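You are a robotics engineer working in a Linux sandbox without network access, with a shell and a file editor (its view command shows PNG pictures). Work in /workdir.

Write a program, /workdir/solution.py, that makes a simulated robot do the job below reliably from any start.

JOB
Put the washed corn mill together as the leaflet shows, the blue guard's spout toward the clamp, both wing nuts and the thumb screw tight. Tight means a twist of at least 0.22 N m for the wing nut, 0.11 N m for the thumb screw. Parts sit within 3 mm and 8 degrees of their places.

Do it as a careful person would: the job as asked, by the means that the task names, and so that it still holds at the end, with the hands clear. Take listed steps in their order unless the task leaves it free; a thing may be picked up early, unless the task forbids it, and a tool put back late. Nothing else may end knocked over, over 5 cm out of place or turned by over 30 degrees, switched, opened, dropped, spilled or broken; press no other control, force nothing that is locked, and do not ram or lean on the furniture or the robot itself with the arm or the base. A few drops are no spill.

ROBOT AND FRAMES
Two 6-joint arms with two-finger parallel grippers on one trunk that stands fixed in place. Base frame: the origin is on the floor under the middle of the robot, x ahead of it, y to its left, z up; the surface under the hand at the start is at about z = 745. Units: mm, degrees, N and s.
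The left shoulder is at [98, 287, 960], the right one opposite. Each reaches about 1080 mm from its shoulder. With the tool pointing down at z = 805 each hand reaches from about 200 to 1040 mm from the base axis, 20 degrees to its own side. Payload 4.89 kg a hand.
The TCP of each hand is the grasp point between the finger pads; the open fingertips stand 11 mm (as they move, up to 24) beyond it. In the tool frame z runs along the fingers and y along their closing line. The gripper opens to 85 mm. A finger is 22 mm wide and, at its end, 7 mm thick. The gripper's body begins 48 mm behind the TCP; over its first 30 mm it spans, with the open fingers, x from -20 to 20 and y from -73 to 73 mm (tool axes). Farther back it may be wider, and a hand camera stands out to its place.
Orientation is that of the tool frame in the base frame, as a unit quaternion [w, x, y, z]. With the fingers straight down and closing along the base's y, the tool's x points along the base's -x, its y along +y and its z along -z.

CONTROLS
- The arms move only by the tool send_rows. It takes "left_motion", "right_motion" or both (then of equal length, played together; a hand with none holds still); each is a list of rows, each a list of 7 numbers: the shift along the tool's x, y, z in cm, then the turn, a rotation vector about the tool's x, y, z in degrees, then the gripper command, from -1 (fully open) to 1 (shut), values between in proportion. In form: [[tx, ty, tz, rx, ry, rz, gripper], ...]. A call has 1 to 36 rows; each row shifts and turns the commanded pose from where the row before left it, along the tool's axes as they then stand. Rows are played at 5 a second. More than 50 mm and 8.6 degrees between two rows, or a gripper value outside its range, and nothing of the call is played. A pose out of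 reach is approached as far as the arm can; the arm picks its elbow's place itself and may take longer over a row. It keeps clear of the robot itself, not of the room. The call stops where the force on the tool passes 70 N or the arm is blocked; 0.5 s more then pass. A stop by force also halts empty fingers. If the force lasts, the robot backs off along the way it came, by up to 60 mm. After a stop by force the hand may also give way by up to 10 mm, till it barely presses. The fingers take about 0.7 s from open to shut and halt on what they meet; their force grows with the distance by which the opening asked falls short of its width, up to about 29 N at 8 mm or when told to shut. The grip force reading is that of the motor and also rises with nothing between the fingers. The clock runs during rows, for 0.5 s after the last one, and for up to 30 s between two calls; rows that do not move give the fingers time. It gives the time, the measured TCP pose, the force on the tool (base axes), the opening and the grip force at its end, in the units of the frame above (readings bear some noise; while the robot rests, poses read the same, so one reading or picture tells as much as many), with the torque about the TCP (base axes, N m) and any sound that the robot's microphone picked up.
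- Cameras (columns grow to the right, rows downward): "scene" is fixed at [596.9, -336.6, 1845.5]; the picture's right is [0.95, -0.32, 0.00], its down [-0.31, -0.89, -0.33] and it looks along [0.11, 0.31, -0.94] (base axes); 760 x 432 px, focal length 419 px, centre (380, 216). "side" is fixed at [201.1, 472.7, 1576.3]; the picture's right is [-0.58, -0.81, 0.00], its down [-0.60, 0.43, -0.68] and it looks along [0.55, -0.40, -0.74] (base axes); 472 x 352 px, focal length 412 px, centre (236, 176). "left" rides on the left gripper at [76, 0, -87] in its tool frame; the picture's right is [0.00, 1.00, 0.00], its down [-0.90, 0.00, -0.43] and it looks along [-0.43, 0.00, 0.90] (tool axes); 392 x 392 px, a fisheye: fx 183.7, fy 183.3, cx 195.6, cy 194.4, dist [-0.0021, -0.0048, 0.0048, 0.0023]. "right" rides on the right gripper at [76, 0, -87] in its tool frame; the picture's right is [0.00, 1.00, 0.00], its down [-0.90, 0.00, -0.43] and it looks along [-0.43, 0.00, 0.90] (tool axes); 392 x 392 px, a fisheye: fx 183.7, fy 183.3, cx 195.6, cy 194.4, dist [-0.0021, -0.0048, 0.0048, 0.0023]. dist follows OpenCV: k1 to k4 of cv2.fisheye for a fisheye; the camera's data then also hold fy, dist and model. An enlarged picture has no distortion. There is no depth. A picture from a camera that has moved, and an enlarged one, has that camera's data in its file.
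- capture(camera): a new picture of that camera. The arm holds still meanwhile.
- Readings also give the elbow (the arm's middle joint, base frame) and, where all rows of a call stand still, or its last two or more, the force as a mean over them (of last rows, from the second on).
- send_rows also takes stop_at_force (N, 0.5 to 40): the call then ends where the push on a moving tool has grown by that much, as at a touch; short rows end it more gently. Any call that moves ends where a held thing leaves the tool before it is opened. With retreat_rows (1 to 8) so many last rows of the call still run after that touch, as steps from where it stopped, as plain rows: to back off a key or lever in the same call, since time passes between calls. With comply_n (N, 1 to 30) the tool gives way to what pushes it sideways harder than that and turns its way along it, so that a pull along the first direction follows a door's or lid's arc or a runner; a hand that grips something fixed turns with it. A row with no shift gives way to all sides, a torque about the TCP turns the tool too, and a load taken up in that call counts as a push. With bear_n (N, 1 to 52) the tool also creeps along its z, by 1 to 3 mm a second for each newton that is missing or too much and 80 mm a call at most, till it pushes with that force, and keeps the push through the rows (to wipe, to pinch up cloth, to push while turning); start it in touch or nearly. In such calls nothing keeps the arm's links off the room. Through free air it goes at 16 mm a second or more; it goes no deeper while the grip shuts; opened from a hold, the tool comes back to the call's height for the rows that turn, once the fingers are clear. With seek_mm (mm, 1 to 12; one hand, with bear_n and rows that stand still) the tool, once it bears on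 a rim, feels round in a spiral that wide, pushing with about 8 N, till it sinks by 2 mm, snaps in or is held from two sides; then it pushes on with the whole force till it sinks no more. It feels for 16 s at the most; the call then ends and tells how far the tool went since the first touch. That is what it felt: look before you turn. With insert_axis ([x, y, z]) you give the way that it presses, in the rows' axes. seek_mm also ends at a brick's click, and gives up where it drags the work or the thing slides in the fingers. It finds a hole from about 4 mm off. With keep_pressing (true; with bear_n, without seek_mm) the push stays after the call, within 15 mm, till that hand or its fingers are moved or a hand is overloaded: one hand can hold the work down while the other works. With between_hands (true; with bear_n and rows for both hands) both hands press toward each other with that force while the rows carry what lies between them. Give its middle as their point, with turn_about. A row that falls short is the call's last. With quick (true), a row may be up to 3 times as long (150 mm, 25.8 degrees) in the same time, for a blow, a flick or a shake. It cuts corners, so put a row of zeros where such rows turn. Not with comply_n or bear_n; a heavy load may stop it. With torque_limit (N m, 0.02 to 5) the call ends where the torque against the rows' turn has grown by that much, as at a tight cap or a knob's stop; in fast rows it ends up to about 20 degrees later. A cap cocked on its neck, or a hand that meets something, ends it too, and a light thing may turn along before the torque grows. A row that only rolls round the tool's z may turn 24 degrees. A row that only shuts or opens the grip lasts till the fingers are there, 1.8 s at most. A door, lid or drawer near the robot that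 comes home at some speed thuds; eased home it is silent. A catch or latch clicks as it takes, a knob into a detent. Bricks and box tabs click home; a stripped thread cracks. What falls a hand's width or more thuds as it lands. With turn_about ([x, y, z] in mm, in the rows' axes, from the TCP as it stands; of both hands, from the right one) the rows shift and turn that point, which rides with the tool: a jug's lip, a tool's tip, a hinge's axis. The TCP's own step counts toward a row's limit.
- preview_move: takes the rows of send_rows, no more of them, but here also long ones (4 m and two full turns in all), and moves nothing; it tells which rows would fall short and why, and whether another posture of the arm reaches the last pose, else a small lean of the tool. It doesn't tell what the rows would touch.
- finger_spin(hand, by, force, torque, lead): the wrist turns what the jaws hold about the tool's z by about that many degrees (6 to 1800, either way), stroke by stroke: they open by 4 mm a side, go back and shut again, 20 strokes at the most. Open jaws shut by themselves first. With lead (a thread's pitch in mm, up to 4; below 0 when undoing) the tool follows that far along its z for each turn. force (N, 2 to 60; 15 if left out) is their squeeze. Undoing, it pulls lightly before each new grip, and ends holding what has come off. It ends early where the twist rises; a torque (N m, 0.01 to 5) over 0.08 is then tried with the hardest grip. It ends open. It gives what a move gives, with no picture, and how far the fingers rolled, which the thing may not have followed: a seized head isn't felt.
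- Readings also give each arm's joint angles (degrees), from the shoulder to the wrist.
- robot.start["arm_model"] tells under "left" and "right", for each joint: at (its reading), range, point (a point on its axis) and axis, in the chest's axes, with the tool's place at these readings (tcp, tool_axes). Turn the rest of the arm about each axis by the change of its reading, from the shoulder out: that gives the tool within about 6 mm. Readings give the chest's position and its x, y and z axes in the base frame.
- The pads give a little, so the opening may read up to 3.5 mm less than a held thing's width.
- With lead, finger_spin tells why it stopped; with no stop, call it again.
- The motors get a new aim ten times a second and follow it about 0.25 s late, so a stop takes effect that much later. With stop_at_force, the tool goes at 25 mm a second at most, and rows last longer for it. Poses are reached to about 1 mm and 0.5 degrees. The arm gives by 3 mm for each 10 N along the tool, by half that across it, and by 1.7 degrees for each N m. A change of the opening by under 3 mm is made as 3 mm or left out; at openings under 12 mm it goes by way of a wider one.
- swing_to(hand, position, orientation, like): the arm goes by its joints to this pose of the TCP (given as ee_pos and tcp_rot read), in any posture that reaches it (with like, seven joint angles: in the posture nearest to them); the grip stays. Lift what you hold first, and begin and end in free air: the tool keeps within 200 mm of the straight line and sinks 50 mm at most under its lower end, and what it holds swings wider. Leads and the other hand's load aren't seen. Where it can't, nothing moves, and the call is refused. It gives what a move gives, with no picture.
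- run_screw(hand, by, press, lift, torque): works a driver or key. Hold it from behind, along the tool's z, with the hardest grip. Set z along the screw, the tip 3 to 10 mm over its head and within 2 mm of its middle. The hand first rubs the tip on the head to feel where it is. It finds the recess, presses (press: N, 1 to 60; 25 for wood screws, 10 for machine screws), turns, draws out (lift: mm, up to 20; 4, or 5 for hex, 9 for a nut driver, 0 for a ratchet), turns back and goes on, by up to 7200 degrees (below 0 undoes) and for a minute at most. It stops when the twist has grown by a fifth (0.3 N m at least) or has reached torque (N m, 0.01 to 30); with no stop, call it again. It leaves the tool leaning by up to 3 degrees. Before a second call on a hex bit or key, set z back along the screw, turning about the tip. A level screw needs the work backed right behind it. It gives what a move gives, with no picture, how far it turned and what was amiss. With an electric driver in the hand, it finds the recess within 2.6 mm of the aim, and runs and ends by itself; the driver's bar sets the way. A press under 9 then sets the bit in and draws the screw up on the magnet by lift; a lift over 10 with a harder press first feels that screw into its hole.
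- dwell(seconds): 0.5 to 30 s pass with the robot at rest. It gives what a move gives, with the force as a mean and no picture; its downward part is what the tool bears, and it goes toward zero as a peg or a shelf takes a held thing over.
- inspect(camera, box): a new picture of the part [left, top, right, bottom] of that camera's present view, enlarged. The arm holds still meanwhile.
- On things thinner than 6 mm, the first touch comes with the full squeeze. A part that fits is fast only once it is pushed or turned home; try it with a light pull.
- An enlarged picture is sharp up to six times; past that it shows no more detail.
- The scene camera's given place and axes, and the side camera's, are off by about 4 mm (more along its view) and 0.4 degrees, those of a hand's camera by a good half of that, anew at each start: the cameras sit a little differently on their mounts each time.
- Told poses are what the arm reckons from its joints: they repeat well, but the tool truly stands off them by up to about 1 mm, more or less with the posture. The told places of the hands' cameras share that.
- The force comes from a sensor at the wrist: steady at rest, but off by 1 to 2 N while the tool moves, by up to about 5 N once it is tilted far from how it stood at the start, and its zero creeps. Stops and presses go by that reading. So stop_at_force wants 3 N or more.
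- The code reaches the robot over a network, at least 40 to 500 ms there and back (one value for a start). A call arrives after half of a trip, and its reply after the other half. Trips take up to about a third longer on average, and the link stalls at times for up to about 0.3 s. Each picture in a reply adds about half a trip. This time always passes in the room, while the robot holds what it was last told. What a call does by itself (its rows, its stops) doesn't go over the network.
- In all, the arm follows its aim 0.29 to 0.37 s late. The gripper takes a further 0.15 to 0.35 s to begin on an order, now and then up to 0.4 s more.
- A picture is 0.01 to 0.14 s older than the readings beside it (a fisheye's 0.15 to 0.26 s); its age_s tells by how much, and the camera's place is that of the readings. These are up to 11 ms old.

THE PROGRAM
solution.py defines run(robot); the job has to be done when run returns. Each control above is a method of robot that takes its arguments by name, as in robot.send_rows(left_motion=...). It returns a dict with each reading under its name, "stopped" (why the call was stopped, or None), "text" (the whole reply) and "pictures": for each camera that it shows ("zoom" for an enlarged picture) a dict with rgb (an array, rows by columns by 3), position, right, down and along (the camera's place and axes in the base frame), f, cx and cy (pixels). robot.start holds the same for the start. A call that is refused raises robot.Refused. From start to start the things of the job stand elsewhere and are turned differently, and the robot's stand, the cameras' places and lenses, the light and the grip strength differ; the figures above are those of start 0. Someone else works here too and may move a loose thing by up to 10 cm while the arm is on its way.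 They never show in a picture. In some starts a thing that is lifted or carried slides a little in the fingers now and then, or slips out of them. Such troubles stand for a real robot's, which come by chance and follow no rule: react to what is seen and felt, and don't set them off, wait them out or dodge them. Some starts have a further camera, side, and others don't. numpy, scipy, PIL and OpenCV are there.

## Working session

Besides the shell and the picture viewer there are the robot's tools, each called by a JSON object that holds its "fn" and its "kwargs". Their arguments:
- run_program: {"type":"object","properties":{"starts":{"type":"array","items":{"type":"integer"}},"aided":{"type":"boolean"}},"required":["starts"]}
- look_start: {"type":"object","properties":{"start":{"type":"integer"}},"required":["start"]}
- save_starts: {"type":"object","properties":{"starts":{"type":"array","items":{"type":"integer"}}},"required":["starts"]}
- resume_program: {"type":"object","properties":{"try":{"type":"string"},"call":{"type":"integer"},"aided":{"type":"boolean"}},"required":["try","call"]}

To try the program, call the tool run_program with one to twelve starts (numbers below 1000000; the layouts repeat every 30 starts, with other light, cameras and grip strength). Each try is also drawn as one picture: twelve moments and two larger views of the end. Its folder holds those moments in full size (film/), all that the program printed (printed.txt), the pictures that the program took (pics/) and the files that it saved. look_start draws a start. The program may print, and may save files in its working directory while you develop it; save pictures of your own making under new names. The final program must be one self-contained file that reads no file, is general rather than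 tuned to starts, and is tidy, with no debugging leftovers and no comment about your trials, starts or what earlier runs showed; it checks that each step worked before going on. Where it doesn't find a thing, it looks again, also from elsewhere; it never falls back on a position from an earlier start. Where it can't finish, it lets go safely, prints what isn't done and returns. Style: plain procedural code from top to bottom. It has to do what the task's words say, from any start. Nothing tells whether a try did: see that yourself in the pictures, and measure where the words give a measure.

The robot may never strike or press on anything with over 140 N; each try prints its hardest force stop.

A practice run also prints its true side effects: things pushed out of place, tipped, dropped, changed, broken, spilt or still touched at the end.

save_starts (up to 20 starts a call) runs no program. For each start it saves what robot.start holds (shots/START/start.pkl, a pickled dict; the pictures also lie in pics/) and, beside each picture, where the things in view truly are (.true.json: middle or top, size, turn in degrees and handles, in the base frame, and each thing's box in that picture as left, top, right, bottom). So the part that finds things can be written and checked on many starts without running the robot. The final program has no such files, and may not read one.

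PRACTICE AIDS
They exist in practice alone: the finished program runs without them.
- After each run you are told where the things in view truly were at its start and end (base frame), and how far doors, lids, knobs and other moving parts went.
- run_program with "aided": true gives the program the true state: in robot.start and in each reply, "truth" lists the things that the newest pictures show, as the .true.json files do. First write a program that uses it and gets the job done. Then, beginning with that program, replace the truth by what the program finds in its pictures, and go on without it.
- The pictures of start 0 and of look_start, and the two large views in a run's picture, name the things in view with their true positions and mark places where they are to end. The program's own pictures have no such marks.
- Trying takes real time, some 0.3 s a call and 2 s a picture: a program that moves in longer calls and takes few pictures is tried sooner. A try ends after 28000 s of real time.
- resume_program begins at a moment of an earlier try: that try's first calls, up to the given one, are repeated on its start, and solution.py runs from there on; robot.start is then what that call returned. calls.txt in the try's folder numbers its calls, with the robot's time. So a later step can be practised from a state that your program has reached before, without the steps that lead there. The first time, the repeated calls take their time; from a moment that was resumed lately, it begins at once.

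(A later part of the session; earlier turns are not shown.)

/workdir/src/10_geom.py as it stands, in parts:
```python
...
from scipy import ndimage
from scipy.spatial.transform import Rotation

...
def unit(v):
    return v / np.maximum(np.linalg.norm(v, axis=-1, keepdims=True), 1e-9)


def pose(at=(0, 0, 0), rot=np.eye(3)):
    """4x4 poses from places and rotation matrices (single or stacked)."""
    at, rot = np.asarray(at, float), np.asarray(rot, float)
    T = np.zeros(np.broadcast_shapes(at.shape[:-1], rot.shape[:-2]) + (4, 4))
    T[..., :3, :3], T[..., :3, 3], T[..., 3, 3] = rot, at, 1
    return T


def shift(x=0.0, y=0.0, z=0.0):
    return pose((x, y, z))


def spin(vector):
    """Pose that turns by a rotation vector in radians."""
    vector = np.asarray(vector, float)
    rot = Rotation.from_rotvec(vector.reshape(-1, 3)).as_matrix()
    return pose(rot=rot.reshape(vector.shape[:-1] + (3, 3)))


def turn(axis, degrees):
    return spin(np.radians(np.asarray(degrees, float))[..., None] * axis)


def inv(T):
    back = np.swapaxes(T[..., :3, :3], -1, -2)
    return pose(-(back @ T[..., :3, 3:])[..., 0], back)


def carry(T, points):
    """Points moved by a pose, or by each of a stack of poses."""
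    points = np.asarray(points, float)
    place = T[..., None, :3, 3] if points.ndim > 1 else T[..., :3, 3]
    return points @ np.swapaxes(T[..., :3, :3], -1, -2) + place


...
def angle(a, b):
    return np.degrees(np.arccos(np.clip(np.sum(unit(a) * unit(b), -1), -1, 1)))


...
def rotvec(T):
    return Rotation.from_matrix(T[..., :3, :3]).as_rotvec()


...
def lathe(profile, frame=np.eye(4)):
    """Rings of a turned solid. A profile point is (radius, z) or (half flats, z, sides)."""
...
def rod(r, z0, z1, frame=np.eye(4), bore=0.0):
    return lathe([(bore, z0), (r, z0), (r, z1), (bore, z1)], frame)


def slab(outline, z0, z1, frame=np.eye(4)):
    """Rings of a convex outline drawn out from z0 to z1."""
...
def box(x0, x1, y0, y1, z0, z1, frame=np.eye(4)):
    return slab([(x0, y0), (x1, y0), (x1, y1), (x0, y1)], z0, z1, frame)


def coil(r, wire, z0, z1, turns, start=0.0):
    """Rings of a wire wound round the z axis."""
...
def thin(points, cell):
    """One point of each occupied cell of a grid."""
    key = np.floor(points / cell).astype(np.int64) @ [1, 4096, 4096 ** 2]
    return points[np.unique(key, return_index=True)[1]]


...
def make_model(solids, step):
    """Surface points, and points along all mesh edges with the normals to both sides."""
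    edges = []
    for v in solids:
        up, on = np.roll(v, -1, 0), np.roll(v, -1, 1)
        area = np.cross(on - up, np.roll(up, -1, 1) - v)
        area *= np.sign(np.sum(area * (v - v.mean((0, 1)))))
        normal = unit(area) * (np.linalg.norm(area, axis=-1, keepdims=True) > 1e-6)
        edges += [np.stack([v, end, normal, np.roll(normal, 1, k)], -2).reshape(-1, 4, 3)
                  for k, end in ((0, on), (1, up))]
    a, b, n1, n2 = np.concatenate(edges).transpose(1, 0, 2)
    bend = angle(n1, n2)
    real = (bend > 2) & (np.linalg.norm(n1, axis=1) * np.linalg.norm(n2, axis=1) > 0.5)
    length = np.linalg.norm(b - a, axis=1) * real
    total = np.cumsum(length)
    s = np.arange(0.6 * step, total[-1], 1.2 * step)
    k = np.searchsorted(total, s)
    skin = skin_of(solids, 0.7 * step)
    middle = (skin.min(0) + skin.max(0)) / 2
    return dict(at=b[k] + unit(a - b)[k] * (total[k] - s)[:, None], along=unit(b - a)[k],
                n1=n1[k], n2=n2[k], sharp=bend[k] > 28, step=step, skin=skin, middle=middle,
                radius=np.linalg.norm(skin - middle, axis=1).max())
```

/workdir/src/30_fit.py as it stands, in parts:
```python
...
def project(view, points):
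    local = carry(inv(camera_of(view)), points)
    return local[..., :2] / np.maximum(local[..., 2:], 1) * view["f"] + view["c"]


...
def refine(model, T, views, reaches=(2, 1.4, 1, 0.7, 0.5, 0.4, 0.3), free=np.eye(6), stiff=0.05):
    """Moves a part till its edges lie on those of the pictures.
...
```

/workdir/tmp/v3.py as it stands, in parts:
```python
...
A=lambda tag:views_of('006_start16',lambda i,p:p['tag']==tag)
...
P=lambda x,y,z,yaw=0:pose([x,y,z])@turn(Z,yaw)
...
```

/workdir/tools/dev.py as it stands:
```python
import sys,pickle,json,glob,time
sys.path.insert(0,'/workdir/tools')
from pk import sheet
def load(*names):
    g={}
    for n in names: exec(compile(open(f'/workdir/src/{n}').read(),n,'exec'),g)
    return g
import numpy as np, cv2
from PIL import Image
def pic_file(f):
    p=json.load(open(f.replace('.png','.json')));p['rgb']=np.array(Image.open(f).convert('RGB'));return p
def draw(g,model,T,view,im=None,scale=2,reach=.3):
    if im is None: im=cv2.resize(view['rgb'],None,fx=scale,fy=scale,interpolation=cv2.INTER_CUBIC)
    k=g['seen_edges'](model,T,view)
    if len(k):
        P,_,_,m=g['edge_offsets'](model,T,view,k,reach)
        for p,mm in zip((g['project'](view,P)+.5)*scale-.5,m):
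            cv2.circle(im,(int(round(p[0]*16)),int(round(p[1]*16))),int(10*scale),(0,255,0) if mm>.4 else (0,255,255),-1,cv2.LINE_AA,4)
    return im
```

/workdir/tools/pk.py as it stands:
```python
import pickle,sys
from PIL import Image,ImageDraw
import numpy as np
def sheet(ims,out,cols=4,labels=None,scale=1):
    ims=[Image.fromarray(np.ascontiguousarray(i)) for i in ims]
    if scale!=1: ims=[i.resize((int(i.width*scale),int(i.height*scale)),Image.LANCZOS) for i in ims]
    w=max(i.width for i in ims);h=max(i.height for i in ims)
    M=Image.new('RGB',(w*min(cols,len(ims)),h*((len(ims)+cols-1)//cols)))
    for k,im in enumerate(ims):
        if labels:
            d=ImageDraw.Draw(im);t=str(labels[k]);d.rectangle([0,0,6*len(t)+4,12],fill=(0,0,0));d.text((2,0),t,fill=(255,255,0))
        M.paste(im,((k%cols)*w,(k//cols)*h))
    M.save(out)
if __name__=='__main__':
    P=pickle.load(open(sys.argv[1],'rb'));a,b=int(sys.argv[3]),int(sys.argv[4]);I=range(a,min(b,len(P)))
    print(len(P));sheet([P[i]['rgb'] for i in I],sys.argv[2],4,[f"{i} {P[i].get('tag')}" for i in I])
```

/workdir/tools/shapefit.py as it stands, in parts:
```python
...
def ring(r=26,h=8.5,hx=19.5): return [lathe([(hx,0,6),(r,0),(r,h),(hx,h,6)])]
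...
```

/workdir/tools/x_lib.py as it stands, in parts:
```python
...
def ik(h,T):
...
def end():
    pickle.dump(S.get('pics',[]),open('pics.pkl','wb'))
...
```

View /workdir/tmp/a.png

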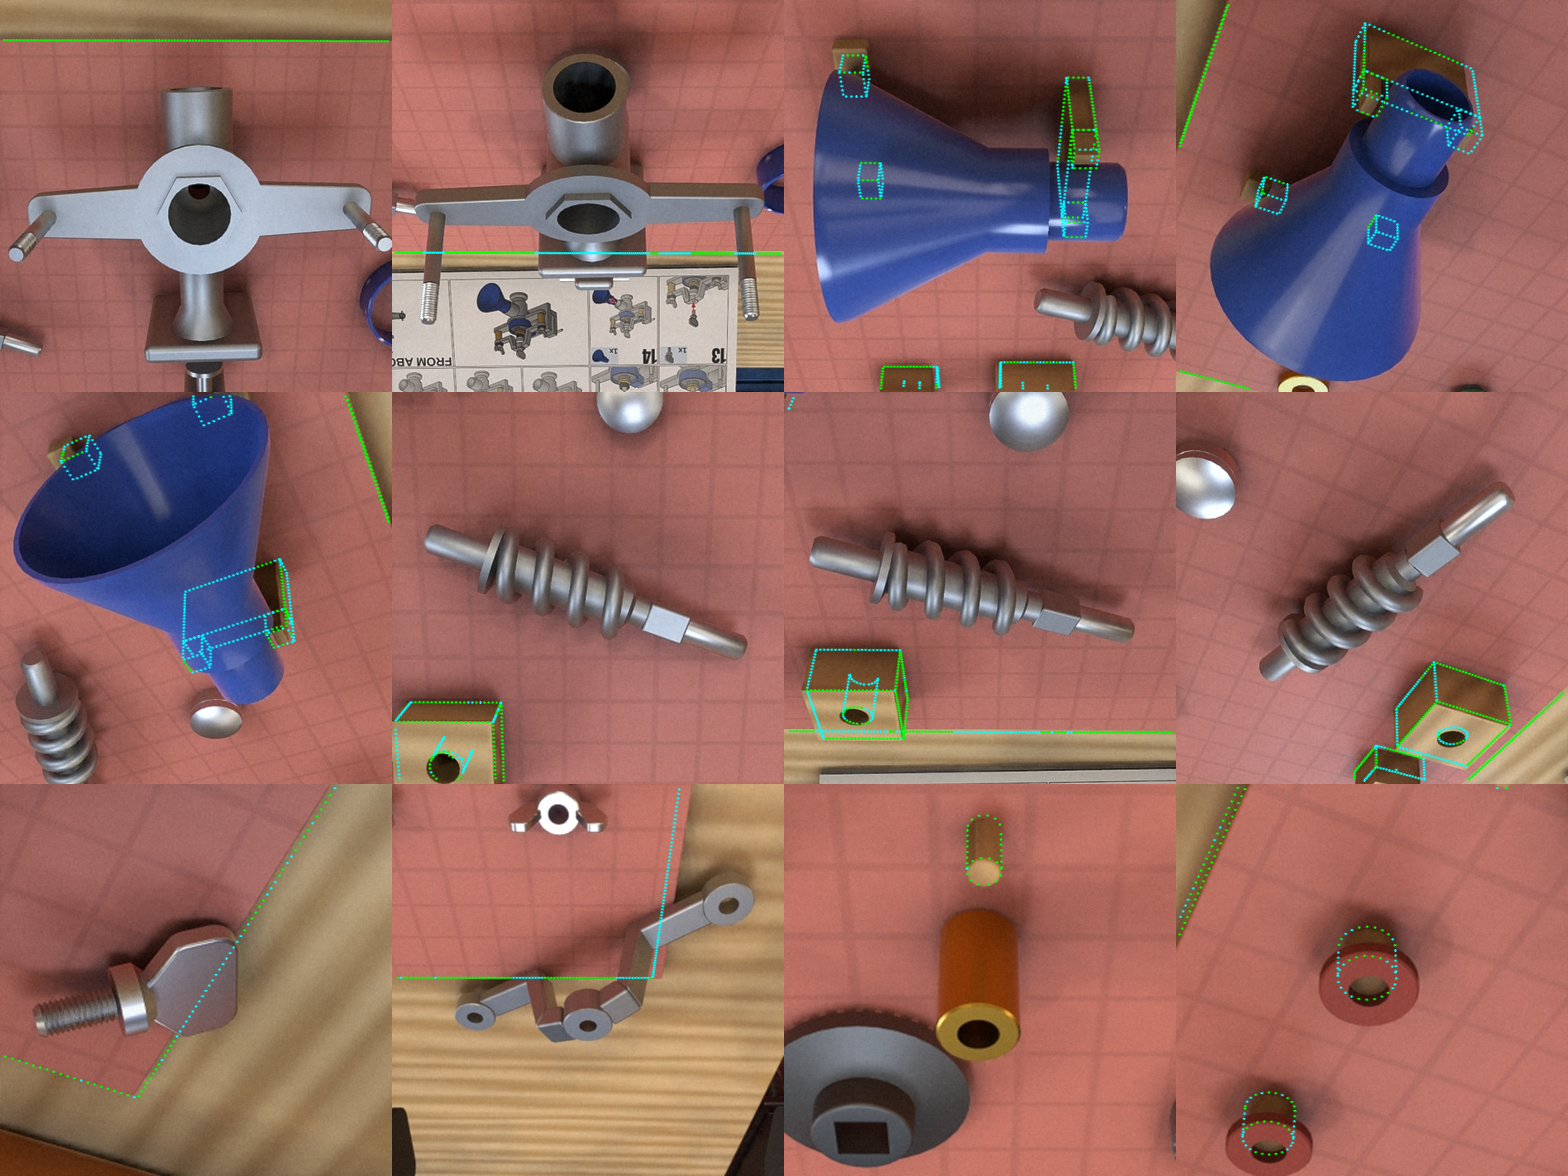

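```bash
cd /workdir; cat > tmp/v8.py <<'EOF'
import sys; sys.path.insert(0,'tmp')
from v3 import *
V=A('ring burr');m=make_model(ring(27,8.5,19.5),.6);T=refine(m,P(798,368,754,54),V)
a=np.arange(0,360,.5);r=np.arange(19,29,.1)
G=np.stack([r[:,None]*np.cos(np.radians(a)),r[:,None]*np.sin(np.radians(a)),np.full((len(r),len(a)),8.8)],-1)
im=cv2.remap(V[0]['rgb'],project(V[0],carry(T,G.reshape(-1,3))).reshape(len(r),len(a),2).astype(np.float32),None,cv2.INTER_LINEAR)
p=im[55:65].mean((0,2));F=np.fft.rfft(p-p.mean());k=np.argmax(abs(F[10:]))+10;print(k,-np.degrees(np.angle(F[k]))/k, (p>(p.max()+p.min())/2).mean())
ph=np.cos(np.radians(k*a)+np.angle(F[k]));print([(round(x,1),int(v)) for x,v in zip(r[::3],(im.mean(2)*ph).mean(1)[::3])])
EOF
./py tmp/v8.py
```

```text
36 0.35345478988038853 0.32916666666666666
[(np.float64(19.0), 0), (np.float64(19.3), 0), (np.float64(19.6), 0), (np.float64(19.9), 0), (np.float64(20.2), 0), (np.float64(20.5), -1), (np.float64(20.8), 0), (np.float64(21.1), 1), (np.float64(21.4), 0), (np.float64(21.7), -1), (np.float64(22.0), -2), (np.float64(22.3), -1), (np.float64(22.6), 0), (np.float64(22.9), 9), (np.float64(23.2), 23), (np.float64(23.5), 30), (np.float64(23.8), 30), (np.float64(24.1), 30), (np.float64(24.4), 29), (np.float64(24.7), 29), (np.float64(25.0), 29), (np.float64(25.3), 29), (np.float64(25.6), 29), (np.float64(25.9), 28), (np.float64(26.2), 28), (np.float64(26.5), 28), (np.float64(26.8), 21), (np.float64(27.1), 9), (np.float64(27.4), 1), (np.float64(27.7), 0), (np.float64(28.0), 0), (np.float64(28.3), 0), (np.float64(28.6), 0), (np.float64(28.9), 0)]
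```

```bash
cd /workdir; ./py - <<'EOF'
import re
s=open('src/10_geom.py').read()
s=s.replace('''                n1=n1[k], n2=n2[k], sharp=bend[k] > 28, step=step, skin=skin, middle=middle,
                radius=np.linalg.norm(skin - middle, axis=1).max())''','''                n1=n1[k], n2=n2[k], sharp=bend[k] > 28, step=step, middle=middle,
                radius=np.linalg.norm(skin - middle, axis=1).max(),
                skin=skin, hull=thin(skin, 1.4), rough=thin(skin, 6))''')
open('src/10_geom.py','w').write(s)
EOF
cat > src/20_parts.py <<'EOF'
# ---------------------------------------------------------------- the parts (mm; z is up as fitted)

ALONG_X, ON_EDGE = turn(Y, 90), turn(X, 90)
STUDS = (78.0, -78.0)
ANY_WAY = None


def body_solids():
    """The barrel's axis is z, the hopper socket points along x and the clamp the other way."""
    half = [(34 * np.cos(a), 34 * np.sin(a)) for a in np.linspace(-1.153, 1.153, 18)]
    half += [(11, 83.6), (9.5, 87.1), (6, 88.6), (-6, 88.6), (-9.5, 87.1), (-11, 83.6)]
    level = shift(z=55) @ ALONG_X
    return [lathe([(0, 0), (24, 0), (24, 5.7), (15.5, 9.7), (15.5, 22), (21.5, 27), (21.5, 77), (0, 77)]),
            slab(half + [(-x, -y) for x, y in half], 77, 85),
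            lathe([(15.8, 55), (19, 84), (19, 85, 6), (19, 89, 6), (15.8, 89)]),
            rod(18.9, 20, 57.8, level, 13.7),
            lathe([(0, -20), (13, -20), (13, -63.5), (18, -81.5), (0, -81.5)], level),
            box(-91.2, -81.5, -34, 34, 0, 80.5), box(-140.8, -91.2, -13, 13, 0, 11),
            box(-140.8, -131.6, -13, 13, 11, 68.4),
            lathe([(0, -154), (4, -154), (4, -111), (11, -111), (11, -108), (0, -108)], level),
            rod(2.5, -26, 26, shift(-149.5, 0, 55) @ ON_EDGE),
            *[lathe([(0, 85), (3.9, 85), (3.9, 143), (2.9, 144), (0, 144)], shift(y=y)) for y in STUDS]]


def auger_solids():
    return [lathe([(0, 0), (4.9, 0), (5.9, 2), (5.9, 24.7), (13.9, 24.7), (13.9, 27.7), (9, 27.7),
                   (9, 82.8), (6, 83.8), (6, 91.4), (5.7, 91.4, 4), (5.7, 107.3, 4), (5.5, 107.3),
                   (5.5, 131), (4, 134), (0, 134)]),
            coil(11.2, 3.6, 29.7, 81.3, 3.61)]


def ring_burr_solids():
    return [lathe([(19.5, 0, 6), (27, 0), (27, 8.4), (19.5, 8.4, 6)]),
            *[box(23, 27, -0.75, 0.75, 7, 8.9, turn(Z, a)) for a in range(0, 360, 10)]]


def yoke_solids():
    under, over = [(67, 0), (28.5, 0), (20.4, 35.9), (10, 38.4)], [(67, 7.1), (35.4, 7.1), (25.4, 45.7), (10, 48.9)]
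    bar = [[(a, -7.6, b), (a, 7.6, b), (c, 7.6, d), (c, -7.6, d)] for (a, b), (c, d) in zip(under, over)]
    bar = np.array([[(67, 0, 0)] * 4, *bar, [(10, 0, 38.4)] * 4], float)
    return [rod(11.7, 36.9, 50.5, bore=3.9), *[carry(turn(Z, a), bar) for a in (90, -90)],
            *[rod(11.85, 0, 9.3, shift(y=y), 4.4) for y in STUDS]]


def wing_nut_solids():
    wing = [(7.5, 2.3), (14.1, 4.1), (19.8, 15.2), (18, 20.2), (12, 20.7), (7.5, 10.8)]
    return [rod(8.5, 0, 10.1, bore=4.2), *[slab(wing, -1.75, 1.75, turn(Z, a) @ ON_EDGE) for a in (0, 180)]]


def thumb_screw_solids():
    head = [(3.5, 23.6), (15.6, 32.9), (15.6, 41.7), (14.1, 44.6), (11.4, 46.3)]
    return [lathe([(0, 0), (2.7, 0), (3.7, 1), (3.7, 18.5), (8, 18.5), (8, 23.6), (0, 23.6)]),
            slab(head + [(-x, z) for x, z in head[::-1]], -2.15, 2.15, ON_EDGE)]


def hopper_solids():
    return [lathe([(12.2, 0), (12.4, 0), (13.4, 2), (13.4, 25.6), (17.9, 25.6), (17.9, 45), (43.2, 95.7),
                   (41.1, 95.7), (14.9, 45)])]


def kind(solids, step, fold, pinches=(), two_sided=False, rights_from=45):
    """fold: how many turns about z look alike (24 for a round part). A pinch is a point, the headings
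    of the closing line, the width there, how far the tips may reach past the point, and a cost."""
    return dict(model=make_model(solids, step), fold=fold, pinches=pinches, two_sided=two_sided,
                rights_from=rights_from)


KINDS = {
    "body": kind(body_solids(), 1.0, 1, [((-50, 0, 55), (90,), 26, (16, 12), 0)]),
    "auger": kind(auger_solids(), 0.8, 4, [((0, 0, 99), (0, 90), 11.4, (8, 5), 0),
                                           ((0, 0, 120), ANY_WAY, 11, (10, 6), 1)], rights_from=0),
    "ring burr": kind(ring_burr_solids(), 0.6, 6, [((0, 0, 4.5), (0, 60, 120), 54, (3, 2), 0)], rights_from=55),
    "hub burr": kind([lathe([(6.5, 0.85, 4), (27, 0.85), (27, 5.9), (13, 10), (12.95, 19), (6.5, 19, 4)])], 0.6, 4,
                     [((0, 0, 14.5), ANY_WAY, 26, (3.5, 2), 0), ((0, 0, 3.5), ANY_WAY, 54, (8, 5, 2), 3)]),
    "guard": kind([rod(30.35, 0, 21.6, bore=28.3), box(-51.9, -30.5, -11.75, 11.75, 0, 18.5)], 0.6, 1,
                  [((0, 0, 11), (60, 75, 90, 105, 120), 60.7, (7, 4), 0), ((-42, 0, 10), (90,), 23.5, (6, 3), 2)]),
    "thrust ring": kind([rod(13.7, 0, 5.9, bore=6.1)], 0.6, 24, [((0, 0, 3), ANY_WAY, 27.4, (6, 2, 1), 0)], True),
    "spring": kind([lathe([(8.4, 1.8), (9.4, 0.8), (9.9, 0.8), (10.9, 1.8), (10.9, 11.8), (9.9, 12.8), (9.4, 12.8),
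                           (8.4, 11.8)])], 0.6, 24, [((0, 0, 7), ANY_WAY, 22, (5, 3), 0)], True, 30),
    "cup": kind([lathe([(0, 7), (6.1, 7), (6.1, 0), (12.45, 0), (12.45, 11.3), (7.5, 12.4), (0, 13)])], 0.6, 24,
                [((0, 0, 5.5), ANY_WAY, 25, (6, 3.5, 2), 0)], rights_from=40),
    "sleeve": kind([rod(8.9, 0.3, 29.7, bore=4.4)], 0.6, 24, [((0, 0, 15), ANY_WAY, 18, (6, 3, 0), 0)], True, 10),
    "yoke": kind(yoke_solids(), 1.0, 2, [((0, 0, 44), (0,), 23.4, (6, 3), 0)], rights_from=5),
    "washer": kind([rod(11, 0.4, 3.5, bore=4.4)], 0.6, 24, [((0, 0, 2), ANY_WAY, 22, (5, 1.2, 0.6), 0)], True),
    "wing nut": kind(wing_nut_solids(), 0.6, 2, [((0, 0, 5), (90,), 17, (3, 2), 0)], rights_from=25),
    "thumb screw": kind(thumb_screw_solids(), 0.6, 2, [((0, 0, 37), (90,), 4.3, (8, 4), 0),
                                                       ((0, 0, 21), ANY_WAY, 16, (5, 3), 1)], rights_from=0),
    "hopper": kind(hopper_solids(), 1.0, 24, [((0, 0, 35), ANY_WAY, 35.8, (12, 8), 0)]),
}

PAD = make_model([slab([(11, -37.5), *[(7 + 4 * np.cos(a), 4 * np.sin(a) - 4) for a in np.radians(np.arange(5) * 22.5)],
                        *[(-7 - 4 * np.sin(a), 4 * np.cos(a) - 4) for a in np.radians(np.arange(5) * 22.5)],
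                        (-11, -37.5)], -6.8, 0, ON_EDGE)], 0.6)

# The bench's frame lies in the middle of the mat's top, x away from the robot.
MAT_HALF, MAT_THICK = np.array([150, 430]), 9
TABLE = np.array([(-240, -705), (550, 515)])
SCREW_STAND = shift(100, -280, 14)
MAT = make_model([box(-150, 150, -430, 430, -MAT_THICK, 0)], 6)
FIXTURES = make_model([lathe([(7, 0), (20, 0, 4), (20, 24, 4), (7, 24)], shift(100, -210)),
                       lathe([(4.5, -14), (15, -14, 4), (15, 0, 4), (4.5, 0)], SCREW_STAND),
                       *[rod(3.5, 0, 14, shift(-110, y)) for y in (330, 390)],
                       *[rod(6.5, 0, 10, shift(-110, y)) for y in (210, 270)],
                       box(-106, -64, -210, -202, 0, 29), box(-106, -98, -210, -202, 29, 39),
                       box(-72, -64, -210, -202, 29, 39), box(-122, -110, -290, -280, 0, 10),
                       box(-60, -48, -290, -280, 0, 10)], 1.0)
TRAY = make_model([box(20, 335, -720, -462, -MAT_THICK, 75)], 6)
LEAFLET = make_model([box(0, 3, -210, 210, 0, 297, turn(Y, 29.5))], 4)
EOF
cat > src/40_arm.py <<'EOF'
# ---------------------------------------------------------------- the arms

HANDS = {"left": 1, "right": -1}
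DOWN = pose(rot=np.diag([-1.0, 1.0, -1.0]))
UPPER_ARM, FOREARM, SIDE_STEP, WRIST_LINK, TOOL_LENGTH = 425, 392, 134, 100, 242
OPEN = 85.2


def shoulder(hand):
    return np.array([60.0, 420 * HANDS[hand], 960])


def joints(hand, T):
    """Pan, lift, elbow, and the tool's pitch, lean and roll (degrees) for tool poses."""
    wrist = T[..., :3, 3] - TOOL_LENGTH * T[..., :3, 2] - shoulder(hand)
    out = np.sqrt(np.maximum(wrist[..., 0] ** 2 + wrist[..., 1] ** 2 - SIDE_STEP ** 2, 1))
    pan = np.arctan2(wrist[..., 1], wrist[..., 0]) + HANDS[hand] * np.arctan2(SIDE_STEP, out)
    M = spin(-pan[..., None] * Z) @ T @ DOWN
    pitch = np.arctan2(M[..., 0, 2], M[..., 2, 2])
    r, z = out - WRIST_LINK * np.cos(pitch), wrist[..., 2] + WRIST_LINK * np.sin(pitch)
    elbow = np.arccos(np.clip((r * r + z * z - UPPER_ARM ** 2 - FOREARM ** 2) / (2 * UPPER_ARM * FOREARM), -1, 1))
    lift = np.arctan2(r, z) - np.arctan2(FOREARM * np.sin(elbow), UPPER_ARM + FOREARM * np.cos(elbow))
    lean, roll = -np.arcsin(np.clip(M[..., 1, 2], -1, 1)), np.arctan2(M[..., 1, 0], M[..., 1, 1])
    return np.degrees(np.stack([pan, lift, elbow, pitch, lean, roll], -1))


def slack(hand, T):
    """Degrees left to the nearest joint limit or singular posture; below 0 a pose is out of reach."""
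    _, lift, elbow, pitch, lean, roll = np.moveaxis(joints(hand, T), -1, 0)
    return np.min([elbow - 15, 150 - elbow, 166 - abs(roll), 68 - abs(lean), lift + elbow - pitch + 55,
                   255 - lift - elbow + pitch], 0)


def arm_at(hand, q):
    """Tool pose for joint angles, and points along the forearm and wrist."""
    pan, (lift, elbow, pitch) = turn(Z, q[0]), np.radians(q[1:4])
    upper = UPPER_ARM * np.array([np.sin(lift), 0, np.cos(lift)])
    fore = FOREARM * np.array([np.sin(lift + elbow), 0, np.cos(lift + elbow)])
    inner = upper + fore - HANDS[hand] * SIDE_STEP * Y
    wrist = inner + WRIST_LINK * np.array([np.cos(pitch), 0, -np.sin(pitch)])
    links = shoulder(hand) + carry(pan, [upper + fore / 3, upper + fore * 2 / 3, upper + fore, inner, wrist])
    return pose(links[-1]) @ pan @ turn(Y, q[3]) @ turn(X, q[4]) @ turn(Z, q[5]) @ DOWN @ shift(z=TOOL_LENGTH), links


def tool_of(hand):
    w, x, y, z = STATE["now"][hand + "_tcp_rot"]
    return pose(STATE["now"][hand + "_ee_pos"], Rotation.from_quat([x, y, z, w]).as_matrix())


def opening_of(hand):
    return STATE["now"][hand + "_opening"]


def finger_tip(width):
    """How far the finger tips stand beyond the TCP at an opening."""
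    return np.sqrt(57.15 ** 2 - (width / 2 - 5) ** 2) - 32.85


# ---------------------------------------------------------------- keeping clear of things


def hand_boxes(width):
    """The half of the gripper with y > 0, in the tool frame: x, y and z ranges, and a safety margin."""
    y, tip = width / 2, finger_tip(width)
    return np.array([(-11, 11, y, y + 7, tip - 38, tip, 0), (-7.5, 7.5, y + 7, y + 13, tip - 46, tip - 7, 0.5),
                     (-19.5, 19.5, y / 2 + 3, y + 13, -60, tip - 39, 1), (-13.5, 13.5, y, y + 31, -70, tip - 43, 2),
                     (-20, 20, 0, 42, -100, -48, 1), (-14, 14, 0, 67, -105, -62, 3),
                     (-54, 38, 0, 15, -125, -82, 4), (-38, 38, 0, 38, -TOOL_LENGTH, -99, 4),
                     (38, 99, 0, 15, -127, -82, 5)], float)


def floor_under(points):
    """Height of the mat, or else of the table, under points."""
    local = carry(inv(STATE["bench"]), points)
    on_mat = np.all(np.abs(local[..., :2]) < MAT_HALF + 1, -1)
    return STATE["bench"][2, 3] - MAT_THICK * ~on_mat


def placed(thing, density):
    return carry(thing["pose"], thing["model"][density])


def obstacles(skip=(), near=None):
    """Points on all that stands on the bench, set closely round the place near."""
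    things = [t for t in STATE["furniture"] + STATE["things"]
              if t["pose"] is not None and not t["hand"] and not any(t is s for s in skip)]
    points = [placed(t, "rough") for t in things]
    if near is not None:
        fine = np.concatenate([placed(t, "hull") for t in things])
        points.append(fine[np.linalg.norm(fine - near, axis=1) < 48])
    return np.concatenate(points)


def clearance(hand, T, width, points, load=None):
    """Least gap (mm) of the hand, its wrist and a load (points in the tool frame) to points and floor."""
    boxes = hand_boxes(width)
    low, high, margin = boxes[:, 0:6:2], boxes[:, 1:6:2], boxes[:, 6]
    corners = np.where(np.indices((2, 2, 2)).reshape(3, 8, 1).T, high[:, None], low[:, None])
    corners = carry(T, np.concatenate([corners, corners * [1, -1, 1]], 1))
    links = arm_at(hand, joints(hand, T))[1]
    gaps = [np.min(corners[..., 2] - floor_under(corners) - margin[:, None]),
            np.min(links[:, 2] - floor_under(links)) - 70, cdist(links, points).min() - 70]
    local = carry(inv(T), points)
    if load is not None:
        gaps.append(np.maximum(load.min(0) - local, local - load.max(0)).max(1).min())
        gaps.append(np.min(carry(T, load)[:, 2] - floor_under(carry(T, load))))
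    local[:, 1] = np.abs(local[:, 1])
    local = local[np.all((local > low.min(0) - 25) & (local < high.max(0) + 25), 1)].T
    for a, b, m in zip(low[..., None], high[..., None], margin):
        gaps.append(np.maximum(a - local, local - b).max(0).min(initial=25) - m)
    return min(gaps)


def held_by(hand):
    return next((t for t in STATE["things"] if t["hand"] == hand), None)


def load_of(hand):
    thing = held_by(hand)
    return None if thing is None else carry(thing["grip"], thing["model"]["rough"])


# ---------------------------------------------------------------- moving


def note(reply):
    """Keeps a reply's readings; what is held rides with its hand."""
    STATE["now"] = reply
    for thing in STATE["things"]:
        if thing["hand"]:
            thing["pose"] = tool_of(thing["hand"]) @ thing["grip"]
    return reply


def play(hand, poses, **options):
    """Runs the tool through poses, one row each; tells whether it got to the end."""
    for k in range(0, len(poses), 36):
        way = np.array([tool_of(hand), *poses[k:k + 36]])
        steps = inv(way[:-1]) @ way[1:]
        rows = np.c_[steps[:, :3, 3] / 10, np.degrees(rotvec(steps)), np.full(len(steps), STATE["grip"][hand])]
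        if note(STATE["robot"].send_rows(**{hand + "_motion": rows.round(4).tolist()}, **options))["stopped"]:
            return False
    return True


def rest(hand, rows=2, **options):
    return note(STATE["robot"].send_rows(**{hand + "_motion": [[0] * 6 + [STATE["grip"][hand]]] * rows}, **options))


def set_fingers(hand, width):
    grip = float(np.clip(1 - width / OPEN * 2, -1, 1))
    if grip != STATE["grip"][hand]:
        STATE["grip"][hand] = grip
        rest(hand, 1)


def straight(A, B, step=45.0):
    """Poses on the straight way from A to B, no more than a row apart."""
    way, turning = B[:3, 3] - A[:3, 3], rotvec(inv(A) @ B)
    n = int(max(np.linalg.norm(way) / step, np.degrees(np.linalg.norm(turning)) / 8)) + 1
    share = np.arange(1, n + 1)[:, None] / n
    return list(pose(share * way) @ A @ spin(share * turning))


def by_joints(hand, A, B):
    """Poses on the way from A to B that turns all joints evenly, no more than a row apart."""
    a, b = joints(hand, A), joints(hand, B)
    fine = np.array([arm_at(hand, a + (b - a) * s)[0] for s in np.linspace(0, 1, 13)])
    steps = inv(fine[:-1]) @ fine[1:]
    rows = np.maximum(np.linalg.norm(steps[:, :3, 3], axis=1) / 45, np.degrees(np.linalg.norm(rotvec(steps), axis=1)) / 8)
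    n = int(12 * rows.max()) + 1
    return [arm_at(hand, a + (b - a) * k / n)[0] for k in range(1, n + 1)]


def glide(hand, goal, step=45.0, **options):
    return play(hand, straight(tool_of(hand), goal, step), **options)


def raised(hand, T, height):
    """The pose lifted to a height, and drawn toward the shoulder as far as its reach needs."""
    T = shift(z=max(height - T[2, 3], 0)) @ T
    inward = unit((shoulder(hand) - T[:3, 3]) * [1, 1, 0])
    tries = pose(np.arange(0, 300, 10)[:, None] * inward) @ T
    return tries[np.argmax(slack(hand, tries) > 0)]


def route(hand, goal, start=None):
    """The lowest clear way to a goal, or None."""
    start = tool_of(hand) if start is None else start
    points, load, width = obstacles(), load_of(hand), opening_of(hand)
    ends = [(T[:3, 3], clearance(hand, T, width, points, load)) for T in (start, goal)]

    def clear(T):
        needed = min(10, *[gap - 2.5 + 0.05 * np.linalg.norm(T[:3, 3] - at) for at, gap in ends])
        return clearance(hand, T, width, points, load) > needed

    for height in min(start[2, 3], goal[2, 3]) + np.array([0, 30, 60, 100, 150, 200, 260, 330, 420]):
        up, over = raised(hand, start, height), raised(hand, goal, height)
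        way = [start, *straight(start, up), *by_joints(hand, up, over), *straight(over, goal)]
        way = [B for A, B in zip(way, way[1:]) if not np.allclose(A, B, atol=0.01)] or [goal]
        checks = [T for A, B in zip([start] + way, way) for T in straight(A, B, 15)]
        if slack(hand, np.array(checks)).min() > -3 and all(clear(T) for T in checks):
            return way
    return None


def travel(hand, goal):
    """Takes the hand to a goal by a clear way, with the other hand out of the way."""
    park("right" if hand == "left" else "left")
    way = route(hand, goal)
    STATE["parked"].discard(hand)
    return way is not None and play(hand, way + [goal])


def park(hand):
    if hand not in STATE["parked"]:
        way = route(hand, pose((480, 560 * HANDS[hand], 1020)) @ DOWN)
        if way is not None and play(hand, way):
            STATE["parked"].add(hand)
EOF
sed -i 's/^from scipy.spatial.transform import Rotation/from scipy.spatial.distance import cdist\nfrom scipy.spatial.transform import Rotation/' src/10_geom.py
./py - <<'EOF'
from dev import *
t=time.time();g=load('10_geom.py','20_parts.py','30_fit.py','40_arm.py');print(time.time()-t)
for k,v in g['KINDS'].items(): print(k,len(v['model']['at']),len(v['model']['skin']),len(v['model']['hull']),len(v['model']['rough']))
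for k in ('MAT','FIXTURES','TRAY','LEAFLET','PAD'): v=g[k];print(k,len(v['at']),len(v['skin']),len(v['hull']),len(v['rough']))
T=g['pose']((800,-100,900))@g['turn'](g['Y'],-30)@g['turn'](g['X'],10)@g['DOWN'];q=g['joints']('right',T);print(q,abs(g['arm_at']('right',q)[0]-T).max())
import x_lib;print(np.degrees(x_lib.ik('right',T)))
EOF
```

```text
0.7887692451477051
body 24337 164941 42799 2165
auger 13697 44852 7500 338
ring burr 2956 31744 2732 112
hub burr 2852 39712 3768 196
guard 4255 64167 6336 258
thrust ring 1132 9824 896 32
spring 2384 10050 1016 44
cup 1609 12193 1195 64
sleeve 4152 17240 1456 80
yoke 3867 28592 7488 370
washer 682 5592 464 16
wing nut 1904 12168 1186 68
thumb screw 2141 15457 1433 68
hopper 9137 65401 19076 728
MAT 649 30770 30770 14919
FIXTURES 5013 39807 10080 546
TRAY 365 14687 14687 6981
LEAFLET 600 32779 32779 5832
PAD 434 14234 1207 79
[ 12.7590604   39.09506489  87.81206087 -31.30213074   3.4749496
 -11.04707559] 1.1368683772161603e-13
[ 12.7590604   39.09506489  87.81206087 -31.30213074   3.4749496
 -11.04707559]
```

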